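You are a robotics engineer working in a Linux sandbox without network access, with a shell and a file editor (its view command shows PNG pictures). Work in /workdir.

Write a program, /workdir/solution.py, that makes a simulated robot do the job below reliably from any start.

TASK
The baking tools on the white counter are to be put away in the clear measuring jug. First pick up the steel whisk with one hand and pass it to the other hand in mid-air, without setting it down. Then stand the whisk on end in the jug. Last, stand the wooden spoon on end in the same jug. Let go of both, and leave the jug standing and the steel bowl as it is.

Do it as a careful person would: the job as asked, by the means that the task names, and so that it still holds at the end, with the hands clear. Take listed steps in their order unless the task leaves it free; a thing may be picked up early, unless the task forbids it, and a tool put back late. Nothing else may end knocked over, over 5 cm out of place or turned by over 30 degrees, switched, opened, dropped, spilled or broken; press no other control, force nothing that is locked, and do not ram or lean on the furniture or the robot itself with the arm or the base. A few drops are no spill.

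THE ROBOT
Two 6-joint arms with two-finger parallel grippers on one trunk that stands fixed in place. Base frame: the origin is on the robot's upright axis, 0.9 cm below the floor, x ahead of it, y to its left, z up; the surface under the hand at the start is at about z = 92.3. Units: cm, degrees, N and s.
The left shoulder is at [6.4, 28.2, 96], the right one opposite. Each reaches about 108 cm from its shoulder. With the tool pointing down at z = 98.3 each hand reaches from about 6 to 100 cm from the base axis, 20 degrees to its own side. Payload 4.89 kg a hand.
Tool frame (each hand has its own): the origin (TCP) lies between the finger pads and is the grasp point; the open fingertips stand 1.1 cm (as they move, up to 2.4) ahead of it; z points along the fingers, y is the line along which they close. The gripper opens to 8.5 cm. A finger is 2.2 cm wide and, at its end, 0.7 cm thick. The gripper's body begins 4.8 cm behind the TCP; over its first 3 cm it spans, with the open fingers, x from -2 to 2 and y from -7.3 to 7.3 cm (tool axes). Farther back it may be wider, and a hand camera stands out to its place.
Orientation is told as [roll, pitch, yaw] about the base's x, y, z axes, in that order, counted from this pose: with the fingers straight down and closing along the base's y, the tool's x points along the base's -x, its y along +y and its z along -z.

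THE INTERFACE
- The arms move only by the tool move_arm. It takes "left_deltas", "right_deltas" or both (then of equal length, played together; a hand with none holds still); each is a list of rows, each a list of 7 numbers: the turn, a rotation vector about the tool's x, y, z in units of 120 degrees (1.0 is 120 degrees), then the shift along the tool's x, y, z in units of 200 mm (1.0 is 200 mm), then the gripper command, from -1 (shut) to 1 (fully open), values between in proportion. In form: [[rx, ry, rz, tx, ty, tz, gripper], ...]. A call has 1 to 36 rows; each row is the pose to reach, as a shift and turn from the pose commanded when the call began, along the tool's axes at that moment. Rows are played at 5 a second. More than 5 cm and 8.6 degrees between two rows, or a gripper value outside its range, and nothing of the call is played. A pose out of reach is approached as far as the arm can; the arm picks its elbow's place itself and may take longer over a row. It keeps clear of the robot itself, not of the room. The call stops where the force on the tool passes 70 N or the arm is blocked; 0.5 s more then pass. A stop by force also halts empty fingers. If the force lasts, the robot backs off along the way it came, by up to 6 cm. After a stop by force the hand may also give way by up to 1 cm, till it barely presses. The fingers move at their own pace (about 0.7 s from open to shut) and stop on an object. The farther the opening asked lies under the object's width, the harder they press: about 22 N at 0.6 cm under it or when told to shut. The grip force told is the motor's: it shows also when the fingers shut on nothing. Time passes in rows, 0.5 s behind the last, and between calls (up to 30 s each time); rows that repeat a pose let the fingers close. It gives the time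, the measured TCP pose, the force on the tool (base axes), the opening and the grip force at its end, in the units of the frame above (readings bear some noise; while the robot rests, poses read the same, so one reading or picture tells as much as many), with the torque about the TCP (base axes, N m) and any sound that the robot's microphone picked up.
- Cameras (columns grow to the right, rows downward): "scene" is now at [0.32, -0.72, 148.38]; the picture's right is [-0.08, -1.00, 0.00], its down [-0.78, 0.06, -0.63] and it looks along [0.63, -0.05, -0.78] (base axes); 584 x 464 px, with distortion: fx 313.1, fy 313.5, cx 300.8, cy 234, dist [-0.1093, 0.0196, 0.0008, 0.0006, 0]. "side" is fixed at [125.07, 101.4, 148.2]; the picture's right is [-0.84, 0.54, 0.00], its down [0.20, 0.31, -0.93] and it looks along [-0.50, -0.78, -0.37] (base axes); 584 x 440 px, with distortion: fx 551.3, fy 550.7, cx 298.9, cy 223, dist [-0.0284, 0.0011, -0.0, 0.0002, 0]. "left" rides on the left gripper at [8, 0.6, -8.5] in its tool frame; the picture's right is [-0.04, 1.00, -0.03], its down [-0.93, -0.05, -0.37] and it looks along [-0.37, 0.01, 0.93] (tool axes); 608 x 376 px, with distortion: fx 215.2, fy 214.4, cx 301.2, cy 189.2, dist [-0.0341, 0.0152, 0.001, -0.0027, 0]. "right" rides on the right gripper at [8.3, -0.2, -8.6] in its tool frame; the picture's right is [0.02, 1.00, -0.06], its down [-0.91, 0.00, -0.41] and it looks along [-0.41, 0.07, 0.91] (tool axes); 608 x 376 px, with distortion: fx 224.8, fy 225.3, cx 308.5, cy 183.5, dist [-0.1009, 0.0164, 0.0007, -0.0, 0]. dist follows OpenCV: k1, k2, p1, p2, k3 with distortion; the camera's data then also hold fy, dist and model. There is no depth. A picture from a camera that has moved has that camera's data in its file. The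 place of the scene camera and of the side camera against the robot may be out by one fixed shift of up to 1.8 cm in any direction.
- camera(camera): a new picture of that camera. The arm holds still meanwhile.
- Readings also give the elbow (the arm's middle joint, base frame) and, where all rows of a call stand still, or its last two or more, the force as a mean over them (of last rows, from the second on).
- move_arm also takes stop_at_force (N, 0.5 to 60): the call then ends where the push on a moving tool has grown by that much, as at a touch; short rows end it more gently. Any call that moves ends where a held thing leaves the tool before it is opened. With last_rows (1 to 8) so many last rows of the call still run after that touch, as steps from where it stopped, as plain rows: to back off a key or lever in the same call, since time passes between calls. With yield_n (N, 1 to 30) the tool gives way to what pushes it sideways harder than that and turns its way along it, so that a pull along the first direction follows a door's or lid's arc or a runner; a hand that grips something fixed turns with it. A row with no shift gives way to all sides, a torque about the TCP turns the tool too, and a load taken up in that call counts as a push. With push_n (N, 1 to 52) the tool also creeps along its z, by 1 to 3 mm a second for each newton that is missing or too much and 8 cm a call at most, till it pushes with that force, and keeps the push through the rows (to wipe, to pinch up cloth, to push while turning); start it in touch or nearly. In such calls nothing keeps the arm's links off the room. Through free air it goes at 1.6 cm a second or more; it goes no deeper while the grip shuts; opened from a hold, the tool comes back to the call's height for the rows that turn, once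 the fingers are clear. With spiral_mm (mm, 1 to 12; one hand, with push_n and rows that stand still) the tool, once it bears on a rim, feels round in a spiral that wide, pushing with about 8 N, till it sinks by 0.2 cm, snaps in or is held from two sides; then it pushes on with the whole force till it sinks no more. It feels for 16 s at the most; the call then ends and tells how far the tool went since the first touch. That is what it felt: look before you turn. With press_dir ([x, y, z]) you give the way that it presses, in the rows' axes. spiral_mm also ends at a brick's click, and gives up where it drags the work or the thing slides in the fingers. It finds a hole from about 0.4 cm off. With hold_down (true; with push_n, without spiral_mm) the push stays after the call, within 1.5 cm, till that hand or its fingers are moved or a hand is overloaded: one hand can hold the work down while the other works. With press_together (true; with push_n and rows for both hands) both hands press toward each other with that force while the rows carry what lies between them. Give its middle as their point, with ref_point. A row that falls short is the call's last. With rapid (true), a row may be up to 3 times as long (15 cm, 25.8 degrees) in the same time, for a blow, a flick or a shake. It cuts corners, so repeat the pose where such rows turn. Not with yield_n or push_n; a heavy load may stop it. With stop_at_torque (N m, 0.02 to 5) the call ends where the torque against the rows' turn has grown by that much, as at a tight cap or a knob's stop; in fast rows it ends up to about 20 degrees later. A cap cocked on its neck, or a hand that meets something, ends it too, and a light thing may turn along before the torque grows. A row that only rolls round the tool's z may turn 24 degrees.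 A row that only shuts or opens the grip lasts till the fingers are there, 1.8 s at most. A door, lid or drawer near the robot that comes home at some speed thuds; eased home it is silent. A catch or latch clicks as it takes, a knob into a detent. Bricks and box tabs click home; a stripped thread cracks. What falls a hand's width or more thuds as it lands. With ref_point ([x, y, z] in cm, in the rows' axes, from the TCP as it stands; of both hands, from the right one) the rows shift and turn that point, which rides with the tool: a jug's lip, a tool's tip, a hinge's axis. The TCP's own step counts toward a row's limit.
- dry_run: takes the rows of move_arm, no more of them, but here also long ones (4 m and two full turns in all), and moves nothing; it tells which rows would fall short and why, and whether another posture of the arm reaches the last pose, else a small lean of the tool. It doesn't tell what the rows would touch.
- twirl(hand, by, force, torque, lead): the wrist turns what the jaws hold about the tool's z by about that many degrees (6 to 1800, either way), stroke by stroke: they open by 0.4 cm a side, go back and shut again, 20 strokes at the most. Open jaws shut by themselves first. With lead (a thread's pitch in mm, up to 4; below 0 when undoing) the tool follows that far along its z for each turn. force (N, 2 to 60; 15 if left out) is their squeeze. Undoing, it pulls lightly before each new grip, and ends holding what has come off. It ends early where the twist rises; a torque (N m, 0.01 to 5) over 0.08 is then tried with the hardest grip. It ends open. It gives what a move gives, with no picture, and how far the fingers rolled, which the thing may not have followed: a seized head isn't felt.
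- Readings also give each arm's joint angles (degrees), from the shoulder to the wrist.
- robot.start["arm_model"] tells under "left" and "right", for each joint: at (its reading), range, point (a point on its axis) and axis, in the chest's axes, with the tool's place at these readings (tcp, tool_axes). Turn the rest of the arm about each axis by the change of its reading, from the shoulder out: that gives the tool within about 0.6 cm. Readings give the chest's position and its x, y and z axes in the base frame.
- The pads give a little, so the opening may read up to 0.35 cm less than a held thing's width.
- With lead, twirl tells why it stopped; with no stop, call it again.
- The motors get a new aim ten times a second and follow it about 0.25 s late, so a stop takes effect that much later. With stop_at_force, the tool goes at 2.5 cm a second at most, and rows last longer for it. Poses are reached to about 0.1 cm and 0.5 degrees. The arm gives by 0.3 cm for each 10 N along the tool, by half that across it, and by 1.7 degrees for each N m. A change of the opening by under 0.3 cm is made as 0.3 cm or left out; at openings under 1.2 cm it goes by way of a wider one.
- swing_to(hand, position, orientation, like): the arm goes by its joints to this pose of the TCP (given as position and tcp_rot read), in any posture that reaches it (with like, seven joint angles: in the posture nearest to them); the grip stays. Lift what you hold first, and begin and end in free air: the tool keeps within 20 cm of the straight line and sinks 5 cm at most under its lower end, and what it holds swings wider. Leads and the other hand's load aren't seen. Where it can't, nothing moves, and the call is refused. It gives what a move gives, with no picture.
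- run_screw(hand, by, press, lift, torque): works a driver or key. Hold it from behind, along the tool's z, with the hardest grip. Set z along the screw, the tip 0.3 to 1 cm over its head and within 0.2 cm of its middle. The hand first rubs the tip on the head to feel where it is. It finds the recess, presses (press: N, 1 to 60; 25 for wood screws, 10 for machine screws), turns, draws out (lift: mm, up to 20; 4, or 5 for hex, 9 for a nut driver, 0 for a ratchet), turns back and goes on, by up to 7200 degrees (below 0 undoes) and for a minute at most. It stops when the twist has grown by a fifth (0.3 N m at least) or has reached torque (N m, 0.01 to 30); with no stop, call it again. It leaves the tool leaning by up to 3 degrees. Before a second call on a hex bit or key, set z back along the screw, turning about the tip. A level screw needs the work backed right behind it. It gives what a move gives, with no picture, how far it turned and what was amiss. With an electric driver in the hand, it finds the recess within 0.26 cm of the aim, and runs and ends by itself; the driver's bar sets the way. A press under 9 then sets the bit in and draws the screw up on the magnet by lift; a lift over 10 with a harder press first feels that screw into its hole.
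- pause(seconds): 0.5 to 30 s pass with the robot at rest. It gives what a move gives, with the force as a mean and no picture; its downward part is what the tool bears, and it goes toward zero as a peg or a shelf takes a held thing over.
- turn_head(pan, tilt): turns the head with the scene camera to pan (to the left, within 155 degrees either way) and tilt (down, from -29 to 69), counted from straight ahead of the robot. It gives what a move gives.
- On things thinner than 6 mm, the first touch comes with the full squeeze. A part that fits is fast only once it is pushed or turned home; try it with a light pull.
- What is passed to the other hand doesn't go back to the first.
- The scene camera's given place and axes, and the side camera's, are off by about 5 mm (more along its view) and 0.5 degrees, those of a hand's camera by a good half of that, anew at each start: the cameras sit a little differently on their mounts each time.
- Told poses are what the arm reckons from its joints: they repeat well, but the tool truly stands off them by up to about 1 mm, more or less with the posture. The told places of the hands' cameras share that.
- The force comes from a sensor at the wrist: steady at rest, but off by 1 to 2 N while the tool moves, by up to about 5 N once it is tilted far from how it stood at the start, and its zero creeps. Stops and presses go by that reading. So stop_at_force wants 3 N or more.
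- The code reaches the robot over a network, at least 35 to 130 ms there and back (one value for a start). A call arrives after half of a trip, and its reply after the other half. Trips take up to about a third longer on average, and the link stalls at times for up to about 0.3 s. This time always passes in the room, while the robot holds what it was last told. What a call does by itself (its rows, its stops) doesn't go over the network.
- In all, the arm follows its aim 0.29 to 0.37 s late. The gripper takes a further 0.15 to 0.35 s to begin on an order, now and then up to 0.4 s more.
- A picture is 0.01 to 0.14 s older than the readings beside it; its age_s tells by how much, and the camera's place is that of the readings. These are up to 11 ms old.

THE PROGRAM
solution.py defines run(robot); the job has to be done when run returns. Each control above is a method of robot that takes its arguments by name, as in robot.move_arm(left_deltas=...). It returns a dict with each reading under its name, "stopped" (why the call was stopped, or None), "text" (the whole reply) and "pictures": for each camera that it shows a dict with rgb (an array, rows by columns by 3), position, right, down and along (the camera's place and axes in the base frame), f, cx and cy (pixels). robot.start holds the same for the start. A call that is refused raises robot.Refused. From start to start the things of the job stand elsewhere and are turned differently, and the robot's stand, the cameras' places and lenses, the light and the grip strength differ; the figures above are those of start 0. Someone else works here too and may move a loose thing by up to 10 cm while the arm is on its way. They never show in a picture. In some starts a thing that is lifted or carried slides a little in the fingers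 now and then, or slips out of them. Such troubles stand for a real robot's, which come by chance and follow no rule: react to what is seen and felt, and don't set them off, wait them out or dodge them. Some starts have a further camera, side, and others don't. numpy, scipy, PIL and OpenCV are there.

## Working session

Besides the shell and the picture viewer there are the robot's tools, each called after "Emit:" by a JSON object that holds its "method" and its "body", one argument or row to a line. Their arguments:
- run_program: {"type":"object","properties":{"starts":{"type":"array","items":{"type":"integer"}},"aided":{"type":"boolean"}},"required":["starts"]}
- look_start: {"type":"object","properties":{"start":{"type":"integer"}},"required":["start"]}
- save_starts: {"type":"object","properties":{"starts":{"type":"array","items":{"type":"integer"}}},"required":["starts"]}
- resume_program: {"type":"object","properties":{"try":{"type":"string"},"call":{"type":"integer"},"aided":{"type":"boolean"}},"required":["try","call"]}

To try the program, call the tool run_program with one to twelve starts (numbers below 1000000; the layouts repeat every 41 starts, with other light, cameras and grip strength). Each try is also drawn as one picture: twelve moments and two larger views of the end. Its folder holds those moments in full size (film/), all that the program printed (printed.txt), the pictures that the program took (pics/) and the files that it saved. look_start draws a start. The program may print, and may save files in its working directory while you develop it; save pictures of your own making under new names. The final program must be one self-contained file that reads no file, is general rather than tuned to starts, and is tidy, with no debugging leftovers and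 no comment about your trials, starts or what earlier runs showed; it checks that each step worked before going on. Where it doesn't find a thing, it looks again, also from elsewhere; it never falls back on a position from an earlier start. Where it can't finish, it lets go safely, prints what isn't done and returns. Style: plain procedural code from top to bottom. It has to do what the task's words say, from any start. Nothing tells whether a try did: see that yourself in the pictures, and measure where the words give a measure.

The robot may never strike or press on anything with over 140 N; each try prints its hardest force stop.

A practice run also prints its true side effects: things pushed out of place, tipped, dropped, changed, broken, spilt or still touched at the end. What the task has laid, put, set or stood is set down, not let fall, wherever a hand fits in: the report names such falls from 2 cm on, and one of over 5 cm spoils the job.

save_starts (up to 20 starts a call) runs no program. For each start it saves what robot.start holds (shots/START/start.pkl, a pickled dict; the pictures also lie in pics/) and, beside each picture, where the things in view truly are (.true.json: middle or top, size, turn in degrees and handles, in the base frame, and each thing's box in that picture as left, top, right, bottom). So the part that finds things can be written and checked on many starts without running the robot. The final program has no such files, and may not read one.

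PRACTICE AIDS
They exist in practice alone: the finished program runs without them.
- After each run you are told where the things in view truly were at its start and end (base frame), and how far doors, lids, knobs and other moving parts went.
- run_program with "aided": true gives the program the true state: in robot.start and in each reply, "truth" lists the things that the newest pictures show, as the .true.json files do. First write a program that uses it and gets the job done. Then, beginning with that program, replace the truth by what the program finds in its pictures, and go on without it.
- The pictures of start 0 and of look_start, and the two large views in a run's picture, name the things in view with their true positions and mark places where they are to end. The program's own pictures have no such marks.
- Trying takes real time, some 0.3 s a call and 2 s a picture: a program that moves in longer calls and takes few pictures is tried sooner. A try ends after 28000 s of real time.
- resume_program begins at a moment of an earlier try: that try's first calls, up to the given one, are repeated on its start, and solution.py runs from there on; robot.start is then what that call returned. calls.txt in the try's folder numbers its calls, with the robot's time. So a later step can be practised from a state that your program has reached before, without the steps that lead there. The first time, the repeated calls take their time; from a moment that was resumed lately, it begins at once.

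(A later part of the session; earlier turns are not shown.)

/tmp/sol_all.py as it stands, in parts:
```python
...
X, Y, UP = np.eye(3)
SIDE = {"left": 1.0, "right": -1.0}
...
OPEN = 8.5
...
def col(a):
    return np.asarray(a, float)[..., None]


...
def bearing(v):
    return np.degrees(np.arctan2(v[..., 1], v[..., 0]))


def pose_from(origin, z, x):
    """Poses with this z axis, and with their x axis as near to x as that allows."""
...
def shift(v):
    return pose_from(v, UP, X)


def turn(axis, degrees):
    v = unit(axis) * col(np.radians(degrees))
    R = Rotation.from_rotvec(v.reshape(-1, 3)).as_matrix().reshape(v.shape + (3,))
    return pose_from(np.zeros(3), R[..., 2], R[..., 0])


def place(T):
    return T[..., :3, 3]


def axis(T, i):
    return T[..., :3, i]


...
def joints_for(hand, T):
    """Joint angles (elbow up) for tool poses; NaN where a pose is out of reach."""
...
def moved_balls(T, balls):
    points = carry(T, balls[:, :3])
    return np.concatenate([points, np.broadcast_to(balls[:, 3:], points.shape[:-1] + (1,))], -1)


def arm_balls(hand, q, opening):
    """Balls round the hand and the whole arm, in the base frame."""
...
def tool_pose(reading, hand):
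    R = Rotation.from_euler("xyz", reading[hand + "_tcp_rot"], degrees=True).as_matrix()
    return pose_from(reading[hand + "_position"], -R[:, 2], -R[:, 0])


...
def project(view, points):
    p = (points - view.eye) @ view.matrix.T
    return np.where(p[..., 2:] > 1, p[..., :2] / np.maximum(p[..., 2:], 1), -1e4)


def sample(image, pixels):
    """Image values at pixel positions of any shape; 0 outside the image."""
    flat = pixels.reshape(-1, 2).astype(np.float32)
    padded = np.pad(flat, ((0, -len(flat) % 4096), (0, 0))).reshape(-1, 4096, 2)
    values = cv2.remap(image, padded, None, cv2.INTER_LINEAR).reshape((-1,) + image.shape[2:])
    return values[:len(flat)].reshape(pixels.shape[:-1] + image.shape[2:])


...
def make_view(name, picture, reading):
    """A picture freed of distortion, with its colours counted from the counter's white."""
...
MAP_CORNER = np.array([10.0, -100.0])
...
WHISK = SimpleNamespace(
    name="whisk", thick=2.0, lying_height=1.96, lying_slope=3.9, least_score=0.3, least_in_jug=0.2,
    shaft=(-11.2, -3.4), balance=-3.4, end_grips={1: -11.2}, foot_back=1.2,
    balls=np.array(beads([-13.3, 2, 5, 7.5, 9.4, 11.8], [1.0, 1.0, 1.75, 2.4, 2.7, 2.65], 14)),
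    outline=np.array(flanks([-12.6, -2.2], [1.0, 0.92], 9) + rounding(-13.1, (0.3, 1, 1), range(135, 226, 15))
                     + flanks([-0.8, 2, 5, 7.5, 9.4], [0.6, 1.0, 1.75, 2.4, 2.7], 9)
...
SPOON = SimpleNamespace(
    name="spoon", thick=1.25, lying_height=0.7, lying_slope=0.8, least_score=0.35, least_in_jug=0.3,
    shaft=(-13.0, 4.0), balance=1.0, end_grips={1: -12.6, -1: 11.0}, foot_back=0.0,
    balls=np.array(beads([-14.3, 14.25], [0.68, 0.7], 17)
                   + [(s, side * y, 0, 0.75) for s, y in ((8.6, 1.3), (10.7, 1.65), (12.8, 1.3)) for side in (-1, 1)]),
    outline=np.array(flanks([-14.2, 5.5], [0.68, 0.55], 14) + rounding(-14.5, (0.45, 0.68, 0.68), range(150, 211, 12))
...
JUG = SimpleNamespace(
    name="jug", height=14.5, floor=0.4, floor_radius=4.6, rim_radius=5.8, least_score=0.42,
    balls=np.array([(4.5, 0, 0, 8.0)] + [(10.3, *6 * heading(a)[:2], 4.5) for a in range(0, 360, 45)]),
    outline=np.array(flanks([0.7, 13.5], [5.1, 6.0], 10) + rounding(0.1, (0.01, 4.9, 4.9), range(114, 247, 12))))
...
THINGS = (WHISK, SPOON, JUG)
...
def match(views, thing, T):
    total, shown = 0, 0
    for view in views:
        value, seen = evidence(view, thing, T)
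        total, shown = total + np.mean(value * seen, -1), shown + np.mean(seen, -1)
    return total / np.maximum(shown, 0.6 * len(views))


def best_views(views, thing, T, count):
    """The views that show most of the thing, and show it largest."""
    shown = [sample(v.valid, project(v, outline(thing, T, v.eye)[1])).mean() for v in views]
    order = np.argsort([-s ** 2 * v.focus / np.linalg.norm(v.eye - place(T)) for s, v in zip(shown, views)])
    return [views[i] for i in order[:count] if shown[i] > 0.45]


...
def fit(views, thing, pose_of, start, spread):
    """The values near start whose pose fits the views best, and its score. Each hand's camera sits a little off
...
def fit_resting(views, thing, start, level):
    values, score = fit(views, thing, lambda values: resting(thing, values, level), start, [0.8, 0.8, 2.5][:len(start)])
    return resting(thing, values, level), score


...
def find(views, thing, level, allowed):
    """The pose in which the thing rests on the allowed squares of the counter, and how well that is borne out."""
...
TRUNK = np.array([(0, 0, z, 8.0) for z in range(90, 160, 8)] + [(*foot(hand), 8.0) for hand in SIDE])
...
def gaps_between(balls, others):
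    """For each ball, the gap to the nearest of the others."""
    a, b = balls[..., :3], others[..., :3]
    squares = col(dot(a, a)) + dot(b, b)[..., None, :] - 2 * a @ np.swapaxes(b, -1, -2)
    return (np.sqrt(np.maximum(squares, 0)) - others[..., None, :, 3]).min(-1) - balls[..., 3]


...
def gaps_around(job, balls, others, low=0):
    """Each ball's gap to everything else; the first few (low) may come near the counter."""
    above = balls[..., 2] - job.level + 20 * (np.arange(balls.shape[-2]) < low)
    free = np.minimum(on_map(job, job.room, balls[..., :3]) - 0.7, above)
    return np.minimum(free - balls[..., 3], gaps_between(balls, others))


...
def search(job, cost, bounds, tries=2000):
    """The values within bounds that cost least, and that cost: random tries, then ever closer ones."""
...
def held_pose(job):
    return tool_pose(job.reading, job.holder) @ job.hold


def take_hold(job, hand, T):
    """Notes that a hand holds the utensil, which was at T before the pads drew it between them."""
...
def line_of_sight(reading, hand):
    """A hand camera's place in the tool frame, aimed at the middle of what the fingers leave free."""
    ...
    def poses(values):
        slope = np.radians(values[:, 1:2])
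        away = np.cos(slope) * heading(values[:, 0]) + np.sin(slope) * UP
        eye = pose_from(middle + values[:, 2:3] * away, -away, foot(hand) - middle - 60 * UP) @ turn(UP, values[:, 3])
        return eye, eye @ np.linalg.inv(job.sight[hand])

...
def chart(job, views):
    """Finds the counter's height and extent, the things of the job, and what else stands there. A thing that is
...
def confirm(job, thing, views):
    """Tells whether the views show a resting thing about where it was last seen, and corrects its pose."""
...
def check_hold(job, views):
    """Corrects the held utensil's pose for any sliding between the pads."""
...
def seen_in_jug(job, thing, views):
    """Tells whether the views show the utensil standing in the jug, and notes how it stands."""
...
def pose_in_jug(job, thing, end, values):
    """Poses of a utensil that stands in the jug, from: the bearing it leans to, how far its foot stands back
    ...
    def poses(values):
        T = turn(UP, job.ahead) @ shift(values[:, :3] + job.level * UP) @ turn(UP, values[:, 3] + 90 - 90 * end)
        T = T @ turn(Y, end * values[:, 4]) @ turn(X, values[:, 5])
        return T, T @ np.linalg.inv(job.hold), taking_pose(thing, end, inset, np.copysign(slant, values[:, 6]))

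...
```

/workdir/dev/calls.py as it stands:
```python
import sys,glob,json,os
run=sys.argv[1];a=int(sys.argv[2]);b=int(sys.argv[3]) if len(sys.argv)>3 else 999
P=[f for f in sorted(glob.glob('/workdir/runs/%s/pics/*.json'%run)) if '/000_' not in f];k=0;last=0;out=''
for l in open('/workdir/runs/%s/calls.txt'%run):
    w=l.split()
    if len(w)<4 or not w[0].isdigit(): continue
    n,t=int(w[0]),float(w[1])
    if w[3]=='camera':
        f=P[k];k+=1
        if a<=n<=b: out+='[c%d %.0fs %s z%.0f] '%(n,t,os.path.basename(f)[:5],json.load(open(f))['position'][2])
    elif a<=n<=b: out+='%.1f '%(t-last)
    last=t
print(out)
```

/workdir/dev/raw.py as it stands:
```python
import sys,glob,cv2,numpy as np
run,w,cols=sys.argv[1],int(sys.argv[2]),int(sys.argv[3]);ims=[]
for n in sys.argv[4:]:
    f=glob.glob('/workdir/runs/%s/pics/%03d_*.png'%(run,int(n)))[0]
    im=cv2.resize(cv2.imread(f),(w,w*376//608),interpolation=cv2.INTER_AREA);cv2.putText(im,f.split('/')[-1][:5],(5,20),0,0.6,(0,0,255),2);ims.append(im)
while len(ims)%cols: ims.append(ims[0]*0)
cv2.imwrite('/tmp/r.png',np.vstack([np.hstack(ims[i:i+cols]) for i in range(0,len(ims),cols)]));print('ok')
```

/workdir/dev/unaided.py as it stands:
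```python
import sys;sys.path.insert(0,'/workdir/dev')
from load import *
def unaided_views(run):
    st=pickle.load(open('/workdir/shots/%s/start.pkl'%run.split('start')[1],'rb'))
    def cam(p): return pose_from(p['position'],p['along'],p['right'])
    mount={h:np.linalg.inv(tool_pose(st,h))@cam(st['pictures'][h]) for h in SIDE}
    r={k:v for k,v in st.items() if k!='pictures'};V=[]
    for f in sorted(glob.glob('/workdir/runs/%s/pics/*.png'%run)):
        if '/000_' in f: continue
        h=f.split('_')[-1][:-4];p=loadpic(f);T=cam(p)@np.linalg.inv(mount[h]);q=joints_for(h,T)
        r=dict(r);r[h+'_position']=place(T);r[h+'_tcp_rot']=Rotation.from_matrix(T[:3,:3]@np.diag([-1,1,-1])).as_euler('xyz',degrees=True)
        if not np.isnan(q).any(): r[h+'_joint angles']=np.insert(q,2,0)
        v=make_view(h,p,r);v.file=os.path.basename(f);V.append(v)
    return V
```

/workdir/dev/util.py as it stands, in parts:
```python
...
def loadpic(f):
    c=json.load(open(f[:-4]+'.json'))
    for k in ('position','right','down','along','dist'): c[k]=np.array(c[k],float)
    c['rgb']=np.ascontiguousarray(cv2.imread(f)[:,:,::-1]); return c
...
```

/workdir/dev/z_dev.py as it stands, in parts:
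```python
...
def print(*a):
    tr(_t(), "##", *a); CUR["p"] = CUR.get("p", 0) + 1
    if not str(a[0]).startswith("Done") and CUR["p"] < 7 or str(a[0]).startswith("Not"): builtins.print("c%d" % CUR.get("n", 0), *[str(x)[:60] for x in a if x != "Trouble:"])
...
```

View /tmp/r.png

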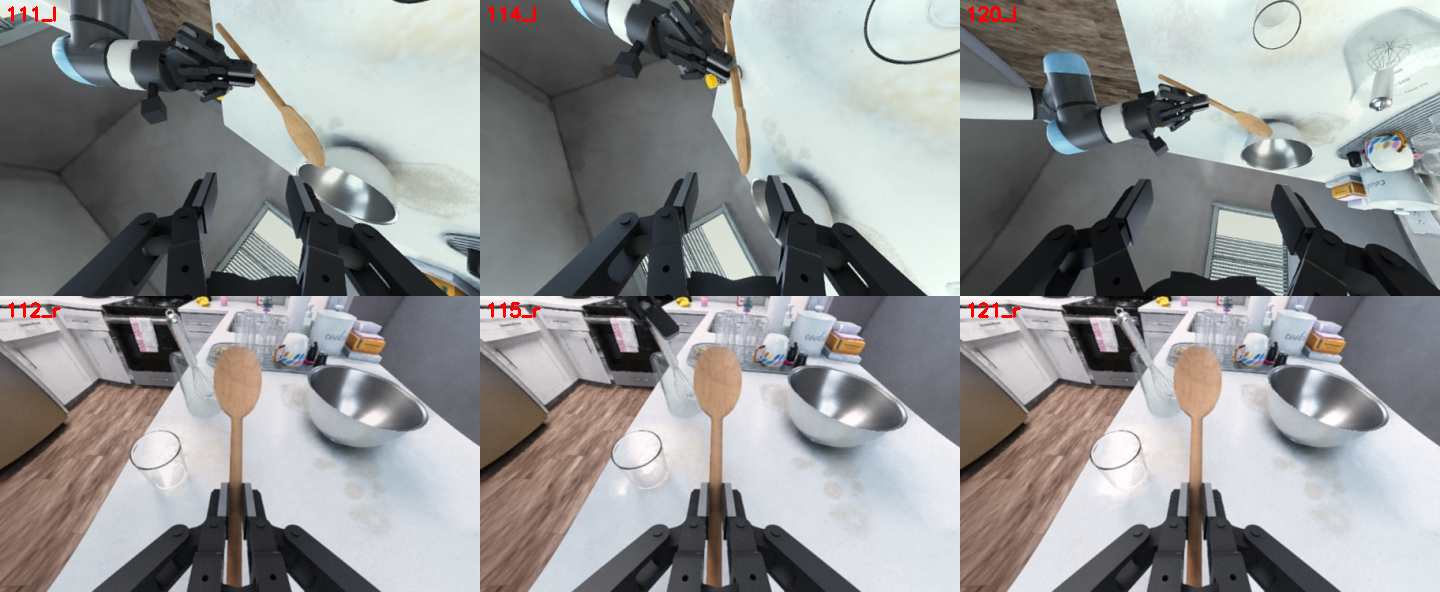

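```bash
cd /workdir && cat >> dev/unaided.py <<'EOF'
def replay(run):
    st=pickle.load(open('/workdir/shots/%s/start.pkl'%run.split('start')[1],'rb'))
    cam=lambda p: pose_from(p['position'],p['along'],p['right'])
    mount={h:np.linalg.inv(tool_pose(st,h))@cam(st['pictures'][h]) for h in SIDE}
    def reading(nums,**widths):
        r={k:v for k,v in st.items() if k!='pictures'};P=[]
        for n in nums:
            f=glob.glob('/workdir/runs/%s/pics/%03d_*.png'%(run,n))[0];h=f.split('_')[-1][:-4]
            p=loadpic(f);T=cam(p)@np.linalg.inv(mount[h]);q=joints_for(h,T);P.append((h,p))
            r[h+'_position']=place(T);r[h+'_tcp_rot']=Rotation.from_matrix(T[:3,:3]@np.diag([-1,1,-1])).as_euler('xyz',degrees=True)
            if not np.isnan(q).any(): r[h+'_joint angles']=np.insert(q,2,0)
            r[h+'_grip_width']=widths.get(h,8.5)
        return r,[make_view(h,p,r) for h,p in P]
    V=unaided_views(run)
    job=SimpleNamespace(reading=st,random=np.random.default_rng(0),poses={},lost={t.name for t in THINGS},done=set(),holder=None,utensil=SPOON,rounds_since_grip=0,mapped=set(),taker=None,top=None,heights=None,
        opening={h:OPEN for h in SIDE},sight={h:line_of_sight(st,h) for h in SIDE},ahead=(bearing(np.add(st["left_position"], st["right_position"])) + st["head pan, tilt"][0]) / 2)
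    chart(job,V[:16])
    return job,reading,V
EOF
cat > /tmp/r457.py <<'EOF'
import sys;sys.path.insert(0,'/workdir/dev')
from unaided import *
np.set_printoptions(precision=1,suppress=True,linewidth=200)
job,reading,V=replay('030_start457')
i,j=(np.array([66.9,7.0])-MAP_CORNER).round().astype(int);print(job.level);print(job.heights[i-6:i+7,j-6:j+7].astype(int))
tum=np.array([[66.9+4*np.cos(a),7+4*np.sin(a),101.3,0.2] for a in np.arange(0,6.3,0.3)])
for n in (111,114):
    job.reading,v=reading([n,n+1],left=5.25,right=1.2);T=tool_pose(job.reading,'left')
    for d in (0,3):
        U=T@shift(d*UP);b=arm_balls('left',joints_for('left',U),5.25);g=gaps_around(job,b,TRUNK);g2=gaps_between(b,tum)
        print(n,d,place(U),axis(U,2),joints_for('left',U),'map gap %.1f'%g.min(),g.argmin(),b[g.argmin()],'tumbler gap %.1f'%g2.min(),g2.argmin(),'jug %.1f'%gaps_between(b,moved_balls(job.poses['jug'],JUG.balls)).min())
EOF
OMP_NUM_THREADS=1 timeout 550 python3 /tmp/r457.py; python3 dev/raw.py 030_start458 480 3 104 108 115 126 164 166
```

```text
92.1999999999993
[[ 0  0  0  0  0  0  9  0  0  0  0  0  0]
 [ 0  0  0  9  9  9  9  9 10  9  0  0  0]
 [ 0  0  0  9  9  9  9 10 10 10  9  0  0]
 [ 0  0  9  9  9 10 10 10 10 10  9  0  0]
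 [ 0  9  9 10 10 10 10 10 10 10 10  9  0]
 [ 0 10 10 10 10  9  0  9 10 10 10  9  0]
 [ 0 10 10 10 10 10  0  9  9  9 10 10  0]
 [ 0 10 10 10 10  9  0  9  9  9 10 10  0]
 [ 0 10 10 10 10 10 10  9  9 10 10 10  0]
 [ 0  0 10 10 10 10 10 10  9 10 10  9  8]
 [ 0  0  0 10 10 10 10 10 10 10  9  9  0]
 [ 0  0  0  0 10 10 10 10 10  9  8  0  0]
 [ 0  0  0  0  0  0  9  9  9  0  0  0  0]]
111 0 [ 72.    2.7 124. ] [ 0.3 -0.7 -0.6] [  7.4  19.   75.2 126.1  45.4  -1.5] map gap 7.6 17 [  9.8  28.  112.1   6. ] tumbler gap 19.3 1 jug 18.4
111 3 [ 72.9   0.5 122.1] [ 0.3 -0.7 -0.6] [  9.4  21.7  74.5 129.7  46.4   0.8] map gap 7.6 17 [ 10.   27.8 111.8   6. ] tumbler gap 18.0 1 jug 17.6
114 0 [ 74.7   7.1 119.7] [ 0.2 -0.9 -0.5] [  0.6  22.9  79.5 127.1  30.7  10.1] map gap 7.6 17 [ 12.5  28.5 111.7   6. ] tumbler gap 14.9 1 jug 11.0
114 3 [ 75.3   4.5 118.3] [ 0.2 -0.9 -0.5] [  2.8  25.5  78.6 132.2  31.7  14. ] map gap 7.6 17 [ 12.6  28.3 111.3   6. ] tumbler gap 13.8 1 jug 10.3
ok
```

View /tmp/r.png

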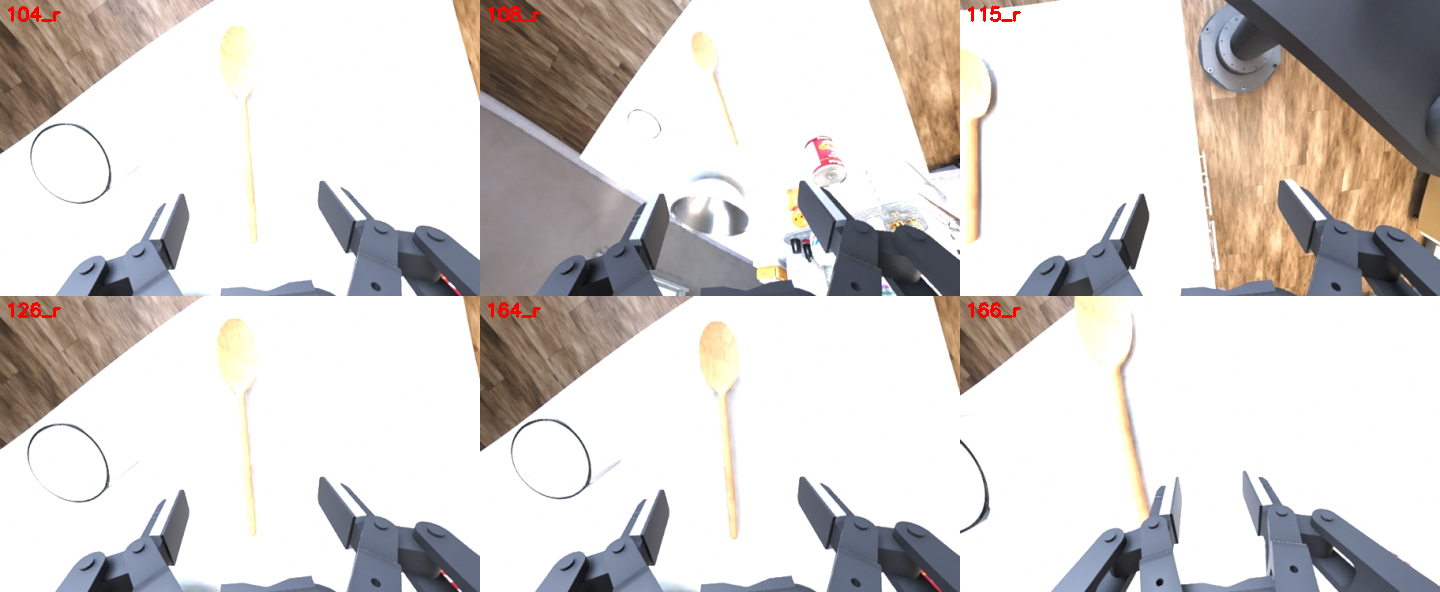

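```bash
cd /workdir && cat > /tmp/r457.py <<'EOF'
import sys;sys.path.insert(0,'/workdir/dev')
from unaided import *
np.set_printoptions(precision=1,suppress=True,linewidth=200)
job,reading,V=replay('030_start457')
r,v=reading([89,91]);confirm(job,JUG,v);job.poses['whisk']=pose_in_jug(job,WHISK,1,np.array([200,1.2,0,-76,4.7]));print(seen_in_jug(job,WHISK,v),moved_balls(job.poses['whisk'],WHISK.balls)[0])
for n in (111,114):
    job.reading,v=reading([n,n+1],left=5.25,right=1.2);T=tool_pose(job.reading,'left')
    print(n,'gap to whisk',[round(float(gaps_between(arm_balls('left',joints_for('left',T@shift(d*UP)),5.25),moved_balls(job.poses['whisk'],WHISK.balls)).min()),1) for d in (0,1.5,3,6,9)])
np.set_printoptions(precision=2)
job,reading,V=replay('030_start458');print(job.level,job.lost)
for th,x in ((JUG,[77.9,16.1]),(WHISK,[57.1,-2.5,81]),(WHISK,[57.1,-2.5,261]),(SPOON,[59.8,-28.9,-165])):
    print(th.name,[round(fit_resting([v for v in V[:16] if v.name==h],th,x,job.level)[1],2) for h in SIDE])
for n in (104,108,110,112,126,164):
    r,v=reading([n]);T,s=fit_resting(v,SPOON,[59.8,-28.9,-165],job.level)
    c=sample(v[0].colour,project(v[0],place(T)+col([-12,-4,3,11])*axis(T,0)));print(n,'%.2f'%s,(np.exp(c)*267-12).round().astype(int).tolist())
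EOF
OMP_NUM_THREADS=1 timeout 550 python3 /tmp/r457.py; python3 - <<'EOF'
import glob,cv2,numpy as np
R={}
for d in sorted(glob.glob('/workdir/runs/*_start*')):
    for h in ('left','right'):
        f=sorted(glob.glob(d+'/pics/*_%s.png'%h))
        if len(f)>8: R[d.split('start')[1]+h[0]]=(np.mean([(cv2.imread(x).min(-1)>=250).mean() for x in f[5:9]]),d.split('/')[-1][:3])
print(len(R),[(k,v[1],round(float(v[0]),2)) for k,v in sorted(R.items(),key=lambda kv:-kv[1][0])[:24]])
EOF
```

```text
True [ 76.2  16.1 117.    1. ]
111 gap to whisk [7.5, 7.3, 7.3, 7.3, 8.0]
114 gap to whisk [-0.2, -0.2, -0.3, 0.7, 1.8]
91.14999999999937 {'jug'}
jug [0.77, 0.03]
whisk [0.54, 0.35]
whisk [0.31, 0.19]
spoon [0.85, 0.18]
104 0.22 [[255, 254, 200], [255, 254, 205], [255, 255, 225], [255, 255, 216]]
108 0.37 [[253, 246, 195], [254, 241, 192], [255, 247, 201], [255, 252, 198]]
110 0.15 [[255, 255, 217], [255, 255, 231], [255, 255, 234], [255, 255, 205]]
112 0.14 [[254, 254, 217], [254, 255, 223], [254, 254, 232], [254, 254, 206]]
126 0.32 [[255, 252, 194], [255, 249, 192], [255, 254, 208], [253, 254, 205]]
164 0.57 [[254, 228, 174], [255, 230, 175], [255, 248, 194], [252, 231, 182]]
244 [('458r', '030', 0.47), ('308r', '025', 0.36), ('408r', '026', 0.35), ('310l', '025', 0.34), ('255r', '020', 0.29), ('240l', '018', 0.25), ('236r', '020', 0.24), ('214l', '015', 0.23), ('259l', '021', 0.19), ('247l', '019', 0.18), ('268l', '025', 0.17), ('256r', '020', 0.17), ('350r', '024', 0.17), ('224r', '016', 0.16), ('244r', '019', 0.16), ('206l', '015', 0.15), ('239l', '018', 0.14), ('247r', '019', 0.13), ('264l', '021', 0.13), ('242r', '018', 0.13), ('433l', '029', 0.12), ('275r', '022', 0.12), ('268r', '025', 0.12), ('251l', '020', 0.11)]
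```

```bash
cd /workdir && python3 dev/calls.py 030_start452 76 | sed -E 's/\[c[0-9]+ [0-9]+s [0-9]+_. z138\] [0-9.]+ //g'; cat > /tmp/r453.py <<'EOF'
import sys;sys.path.insert(0,'/workdir/dev')
from unaided import *
np.set_printoptions(precision=2,suppress=True,linewidth=200)
job,reading,V=replay('030_start453');print(job.level,place(job.poses['spoon']),axis(job.poses['spoon'],0))
for n,w in ((97,8.5),(99,4.25)):
    job.reading,v=reading([n],right=w);T=tool_pose(job.reading,'right');print(n,confirm(job,SPOON,v),place(job.poses['spoon']),axis(job.poses['spoon'],0),'tool',place(T),axis(T,2),joints_for('right',T))
v=reading([114])[1]+reading([116])[1];T,s=find(v,SPOON,job.level,job.top);print(place(T),axis(T,0),s)
job.poses['spoon']=T;pickle.dump({k:x for k,x in vars(job).items() if k!='utensil'},open('/tmp/job453.pkl','wb'))
EOF
OMP_NUM_THREADS=1 timeout 550 python3 /tmp/r453.py
cat > solution.py <<'EOF'
def run(robot):
    s = robot.start
    print({k[6:]: s[k] for k in ("right_position", "right_tcp_rot", "right_ft_force", "right_grip_width", "right_grasp_force")}, s["stopped"])
EOF
```

```text
2.8 [c77 164s 098_r z115] 2.2 [c79 166s 100_r z109] 3.4 2.4 1.4 2.3 1.4 2.5 [c86 180s 109_r z103] 2.8 5.7 3.6 [c90 192s 114_l z125] [c91 192s 115_r z121] 2.1 3.5 2.8 2.5 2.2 3.5 3.6 2.4 4.4 3.4 [c102 223s 128_r z132] 2.4 [c104 225s 130_r z132] 10.7 [c106 236s 133_r z115] 2.2 [c108 238s 135_r z109] 3.3 2.5 1.4 2.5 1.4 2.4 [c115 252s 143_r z103] 2.7 4.9 3.7 [c119 264s 148_l z120] [c120 264s 149_r z109] 2.3 3.4 2.6 2.4 2.3 4.8 4.5 2.4 4.3 3.9 [c131 297s 162_r z131] 2.2 [c133 299s 164_r z130] 12.0 4.6 [c136 316s 168_l z122] 4.6 [c138 321s 170_l z125] 12.8 4.6 [c141 338s 174_l z121] 4.8 [c143 343s 176_l z126] 11.8 4.9 [c178 409s 214_l z117] 2.4 [c180 411s 216_l z111] 3.4 2.3 1.5 2.2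 1.4 2.7 [c187 425s 223_l z105] 2.7 5.1 3.6 3.7 [c192 440s 229_l z108] [c193 440s 230_r z118] 2.0 3.6 2.6 2.4 2.3 2.7 [c200 456s 238_r z134] [c201 456s 239_l z108] 3.9 1.5 3.6 [c205 465s 243_l z107] [c206 466s 244_r z117] 2.0 3.4 2.7 2.4 2.3 2.7 [c213 481s 252_r z133] [c214 482s 253_l z107] 3.9 1.7 3.6 [c218 491s 257_l z106] [c219 491s 258_r z118] 2.1 3.4 2.4 2.4 2.3 3.6 5.2 2.4 2.3 2.2 2.4 3.7 3.0 [c265 578s 307_r z115] 2.3 [c267 581s 309_r z109] 3.3 2.3 1.5 2.5 1.5 2.4 [c274 594s 317_r z103] 2.6 5.7 3.7 [c278 607s 321_l z123] [c279 607s 322_r z123] 2.2 3.4 2.8 2.5 2.2 3.5 5.5 4.5 [c288 634s 332_r z130] [c289 634s 333_l z137] 3.1 7.3 3.2 [c293 647s 337_r z130] 2.4 2.2 2.3 3.2 3.4 [c299 661s 344_l z129] 1.8 [c301 663s 346_r z125] 5.5 4.6 
91.59999999999934 [102.56  -5.94  92.3 ] [-0.01  1.    0.01]
97 True [103.39  -5.93  92.3 ] [-0.01  1.    0.01] tool [ 95.97 -16.19 106.66] [ 0.29  0.5  -0.82] [  0.25  54.33  32.23 106.01  60.22  89.92]
99 True [103.61  -6.03  92.3 ] [-0.02  1.    0.01] tool [100.76 -18.39 100.82] [ 0.28  0.5  -0.82] [ -1.22  67.94  13.91 100.12  59.64  87.65]
[106.56  -5.02  92.3 ] [-0.21  0.98  0.01] 0.8010981388855419
```

Emit:
{"method": "resume_program", "body": {
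  "try": "030_start453",
  "call": 84
}}

```text
start 453: the program ran to its end; ended at 169 s after 0 calls; force stops 0; side effects: the hand isn't clear of wood spoon; picture: runs/032_start453/film.png
truly, at the start (base frame, cm): whisk middle [81.4, -1.1, 94.2], turned 31.0 degrees; jug top [96.3, 18.6, 91.9], turned 49.0 degrees; wooden spoon middle [103.0, -6.5, 92.3], turned 91.0 degrees; candy-striped tree ornament middle [70.7, 13.0, 100.3], turned 169.0 degrees
truly, at the end (base frame, cm): whisk middle [93.6, 20.6, 104.5], turned -41.0 degrees; jug top [95.9, 18.6, 91.9], turned 44.0 degrees; wooden spoon middle [103.0, -6.5, 92.3], turned 91.0 degrees; steel mixing bowl middle [130.5, -26.0, 97.8], turned 15.0 degrees; measuring jug middle [96.9, 19.6, 98.8], turned 44.0 degrees; top peninsula drawer middle [86.4, 13.9, 77.2], slid to 0.0 (shut 0.0, open 38.0); candy-striped tree ornament middle [70.7, 13.0, 100.3], turned 169.0 degrees
truly, parts that move: top peninsula drawer slides from 0 (shut) to 380 (open) mm: 0 at the start, 0 to 0 on the way, 0 at the end
{'position': [102.43, -14.79, 94.87], 'tcp_rot': [23.0, 28.1, -78.0], 'ft_force': [0.6, 1.0, -1.5], 'grip_width': 1.83, 'grasp_force': 0.5} None
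```

Emit:
{"method": "resume_program", "body": {
  "try": "030_start453",
  "call": 85
}}

```text
start 453: the program ran to its end; ended at 171 s after 0 calls; force stops 0; side effects: the hand isn't clear of wood spoon; picture: runs/033_start453/film.png
truly, at the start (base frame, cm): whisk middle [81.4, -1.1, 94.2], turned 31.0 degrees; jug top [96.3, 18.6, 91.9], turned 49.0 degrees; wooden spoon middle [103.0, -6.5, 92.3], turned 91.0 degrees; candy-striped tree ornament middle [70.7, 13.0, 100.3], turned 169.0 degrees
truly, at the end (base frame, cm): whisk middle [93.6, 20.6, 104.5], turned -41.0 degrees; jug top [95.9, 18.6, 91.9], turned 44.0 degrees; wooden spoon middle [103.0, -6.5, 92.3], turned 91.0 degrees; steel mixing bowl middle [130.5, -26.0, 97.8], turned 15.0 degrees; measuring jug middle [96.9, 19.6, 98.8], turned 44.0 degrees; top peninsula drawer middle [86.4, 13.9, 77.2], slid to 0.0 (shut 0.0, open 38.0); candy-striped tree ornament middle [70.7, 13.0, 100.3], turned 169.0 degrees
truly, parts that move: top peninsula drawer slides from 0 (shut) to 380 (open) mm: 0 at the start, 0 to 0 on the way, 0 at the end
{'position': [102.46, -14.67, 94.67], 'tcp_rot': [23.0, 28.1, -78.0], 'ft_force': [0.5, 0.9, -1.9], 'grip_width': 1.83, 'grasp_force': 0.7} None
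```

Emit:
{"method": "resume_program", "body": {
  "try": "030_start453",
  "call": 86
}}

```text
start 453: the program ran to its end; ended at 172 s after 0 calls; force stops 0; side effects: none; picture: runs/034_start453/film.png
truly, at the start (base frame, cm): whisk middle [81.4, -1.1, 94.2], turned 31.0 degrees; jug top [96.3, 18.6, 91.9], turned 49.0 degrees; wooden spoon middle [103.0, -6.5, 92.3], turned 91.0 degrees; candy-striped tree ornament middle [70.7, 13.0, 100.3], turned 169.0 degrees
truly, at the end (base frame, cm): whisk middle [93.6, 20.6, 104.5], turned -41.0 degrees; jug top [95.9, 18.6, 91.9], turned 44.0 degrees; wooden spoon middle [107.1, -5.9, 92.3], turned 102.0 degrees; steel mixing bowl middle [130.5, -26.0, 97.8], turned 15.0 degrees; measuring jug middle [96.9, 19.6, 98.8], turned 44.0 degrees; top peninsula drawer middle [86.4, 13.9, 77.2], slid to 0.0 (shut 0.0, open 38.0); candy-striped tree ornament middle [70.7, 13.0, 100.3], turned 169.0 degrees
truly, parts that move: top peninsula drawer slides from 0 (shut) to 380 (open) mm: 0 at the start, 0 to 0 on the way, 0 at the end
{'position': [102.44, -14.63, 94.63], 'tcp_rot': [22.8, 28.2, -78.2], 'ft_force': [0.0, 1.0, -1.9], 'grip_width': 0.0, 'grasp_force': 72.3} stopped in row 3 (right hand): the held thing left the tool; the commanded pose is now the measured one
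```

Emit:
{"method": "resume_program", "body": {
  "try": "030_start453",
  "call": 82
}}

```text
start 453: the program ran to its end; ended at 166 s after 0 calls; force stops 0; side effects: the hand isn't clear of wood spoon; picture: runs/035_start453/film.png
truly, at the start (base frame, cm): whisk middle [81.4, -1.1, 94.2], turned 31.0 degrees; jug top [96.3, 18.6, 91.9], turned 49.0 degrees; wooden spoon middle [103.0, -6.5, 92.3], turned 91.0 degrees; candy-striped tree ornament middle [70.7, 13.0, 100.3], turned 169.0 degrees
truly, at the end (base frame, cm): whisk middle [93.6, 20.6, 104.5], turned -41.0 degrees; jug top [95.9, 18.6, 91.9], turned 44.0 degrees; wooden spoon middle [103.0, -6.5, 92.3], turned 91.0 degrees; steel mixing bowl middle [130.5, -26.0, 97.8], turned 15.0 degrees; measuring jug middle [96.9, 19.6, 98.8], turned 44.0 degrees; top peninsula drawer middle [86.4, 13.9, 77.2], slid to 0.0 (shut 0.0, open 38.0); candy-striped tree ornament middle [70.7, 13.0, 100.3], turned 169.0 degrees
truly, parts that move: top peninsula drawer slides from 0 (shut) to 380 (open) mm: 0 at the start, 0 to 0 on the way, 0 at the end
{'position': [102.45, -14.67, 94.77], 'tcp_rot': [22.9, 28.1, -78.0], 'ft_force': [0.3, 0.8, -0.7], 'grip_width': 4.23, 'grasp_force': 0.1} stopped in row 2 (right hand): the force on the tool changed by as much as was asked; the commanded pose now lies on the row's line, as far along as the tool got
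```

```bash
cd /workdir && cp dev/final_v4.py solution.py && python3 dev/raw.py 030_start452 400 4 162 170 214 216 223 229 230 238
```

```text
ok
```

View /tmp/r.png

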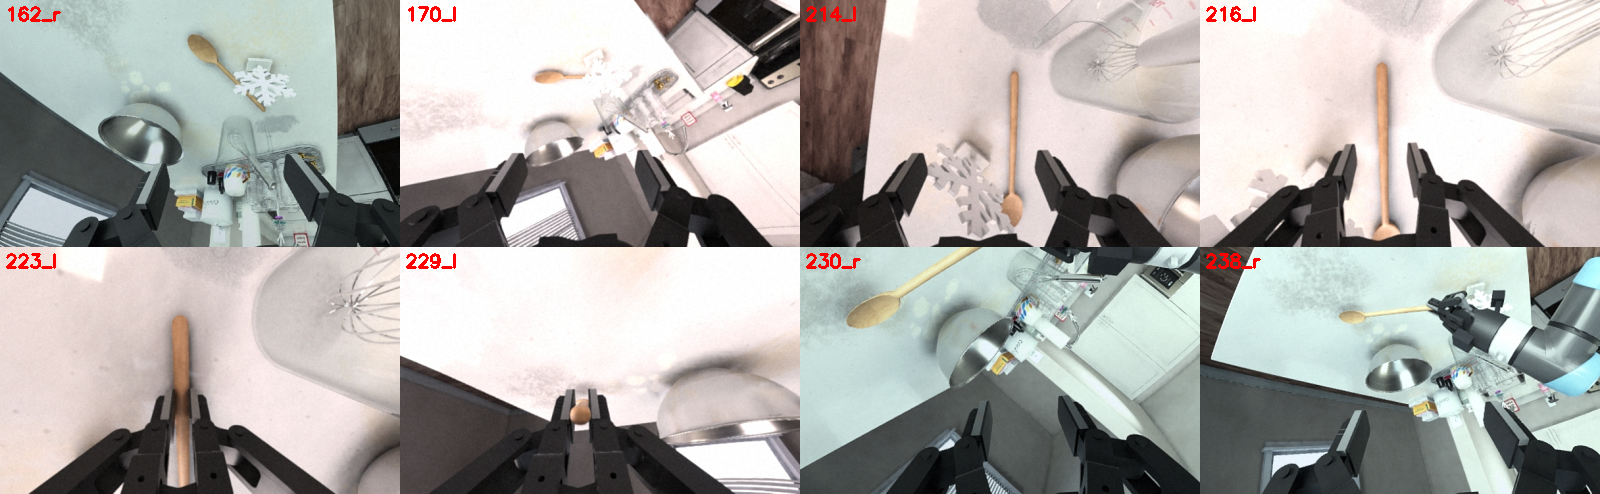

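```bash
cd /workdir && python3 - <<'EOF'
import glob,re
R=[]
for f in sorted(glob.glob('runs/*/trace.txt')):
    L=open(f).read().split('\n')
    for i,l in enumerate(L):
        m=re.search(r'plan spoon (\w+) end (\S+) pass (\w+) \[(.*)\] cost (\S+)',l)
        if m and float(m[5])<100:
            p=[float(x) for x in m[4].split()]
            g=[x for x in L[i:i+22] if 'grip_lying/set_grip' in x or 'lift/glide' in x]
            if abs(p[2])>8 and len(g)>1: R.append((abs(p[2]),f[5:-10],p[:3],[re.search(r' w (\S+) (\S+)',x)[1 if m[1]=='left' else 2] for x in g[1:]]))
for r in sorted(R): print(*r[1:])
EOF
cat > /tmp/r452.py <<'EOF'
import sys;sys.path.insert(0,'/workdir/dev')
from unaided import *
np.set_printoptions(precision=2,suppress=True,linewidth=200)
job,reading,V=replay('030_start452')
v=reading([162])[1]+reading([164])[1];job.poses['spoon'],s=find(v,SPOON,job.level,job.top)
for n,w in ((214,8.5),(216,4.25)):
    job.reading,v=reading([n],left=w);confirm(job,SPOON,v)
print(place(job.poses['spoon']),axis(job.poses['spoon'],0))
job.reading,v=reading([223],left=1.2);take_hold(job,'left',job.poses['spoon']);H=job.hold;print(place(H),axis(H,0))
for a in ([229,230],[238,239],[243,244]):
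    job.reading,v=reading(a,left=1.2,right=5.25);job.hold=H;tool=tool_pose(job.reading,'left');along=axis(H,0)
    def pose_of(x): return tool@turn(Y,x[...,2])@shift(x[...,:1]*along+x[...,1:2]*np.cross(along,Y))@H@turn(X,x[...,3])
    x,c=search(job,lambda x:-match(v,SPOON,pose_of(x)),[(-6,6),(-3,3),(-100,100),(-90,90)],20000)
    x,s=fit(v,SPOON,pose_of,x,[.6,.4,3,6]);nb=len(best_views(v,SPOON,held_pose(job),2));check_hold(job,v)
    print(a,x,'%.2f'%s,'views',nb,'check_hold ->',place(job.hold),axis(job.hold,0))
EOF
OMP_NUM_THREADS=1 timeout 550 python3 /tmp/r452.py; cat dev/evalhold.py | head -40
```

```text
019_start248 [-8.2, 30.8, -20.0] ['1.24', '1.24']
024_start289 [-8.1, 30.8, -20.0] ['1.24', '1.2']
025_start289 [-7.8, 31.0, -20.0] ['1.2', '1.2']
029_start412 [-6.8, 30.2, -20.0] ['1.22', '1.22']
[86.52  0.31 93.05] [-0.5  -0.86  0.01]
[-7.84 -0.    0.43] [-0.97 -0.   -0.22]
[229, 230] [  4.     2.27  68.34 -65.22] 0.61 views 1 check_hold -> [-7.84 -0.    0.43] [-0.97 -0.   -0.22]
[238, 239] [ 4.72  1.6  67.6   3.61] 0.60 views 1 check_hold -> [-7.84 -0.    0.43] [-0.97 -0.   -0.22]
[243, 244] [ 4.41  1.87 67.07  0.23] 0.69 views 1 check_hold -> [-7.84 -0.    0.43] [-0.97 -0.   -0.22]
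import sys;sys.path.insert(0,'/workdir/dev')
from load import *
from multiprocessing import Pool
def err(job,t):
    T=held_pose(job);s=-8.0 if job.utensil is WHISK else -6.0
    return T[:3,:3].T@(place(T)+s*axis(T,0)-t['handles'][0])
def one(d):
    L=pickle.load(open(d,'rb'));O=[];rs=np.random.default_rng(1)
    for a,b in zip(L,L[1:]):
        if a['who'] and a['who']==b['who'] and a['who'][-1] in('pass_over','aim_at_jug') and b['n']==a['n']+1 and a['job']['holder']:
            j=a['job'];th=WHISK if j['utensil']=='whisk' else SPOON
            t={**a['truth'],**b['truth']}.get('whisk' if th is WHISK else 'wooden spoon')
            if not t: continue
            V=[make_view(e['cam'],e['pic'],e['reading']) for e in (a,b)]
            for off in (0,rs.uniform(3,10)*rs.choice([-1,1])):
                job=SimpleNamespace(reading=a['reading'],holder=j['holder'],hold=j['hold']@shift(off*X),utensil=th,random=np.random.default_rng(0))
                if abs(dot(place(job.hold),axis(job.hold,0)))>13.5: job.hold=j['hold']@shift(-off*X);off=-off
                e0=err(job,t);check_hold(job,V);O.append((d[14:-8],a['n'],th.name,a['who'][-1],round(off,1),e0.round(1),err(job,t).round(1)))
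    return O
if __name__=='__main__':
    with Pool(2) as p: O=sum(p.map(one,sorted(glob.glob('/workdir/runs/%s*/dev.pkl'%sys.argv[1]))),[])
    for z in (True,False):
        S=[o for o in O if (o[4]==0)==z];E=np.array([np.linalg.norm(o[6]) for o in S]);print('unshifted' if z else 'shifted',len(S),np.percentile(E,[50,90,99]).round(1))
        for o,e in zip(S,E):
            if e>1.7: print('  ',*o)
```

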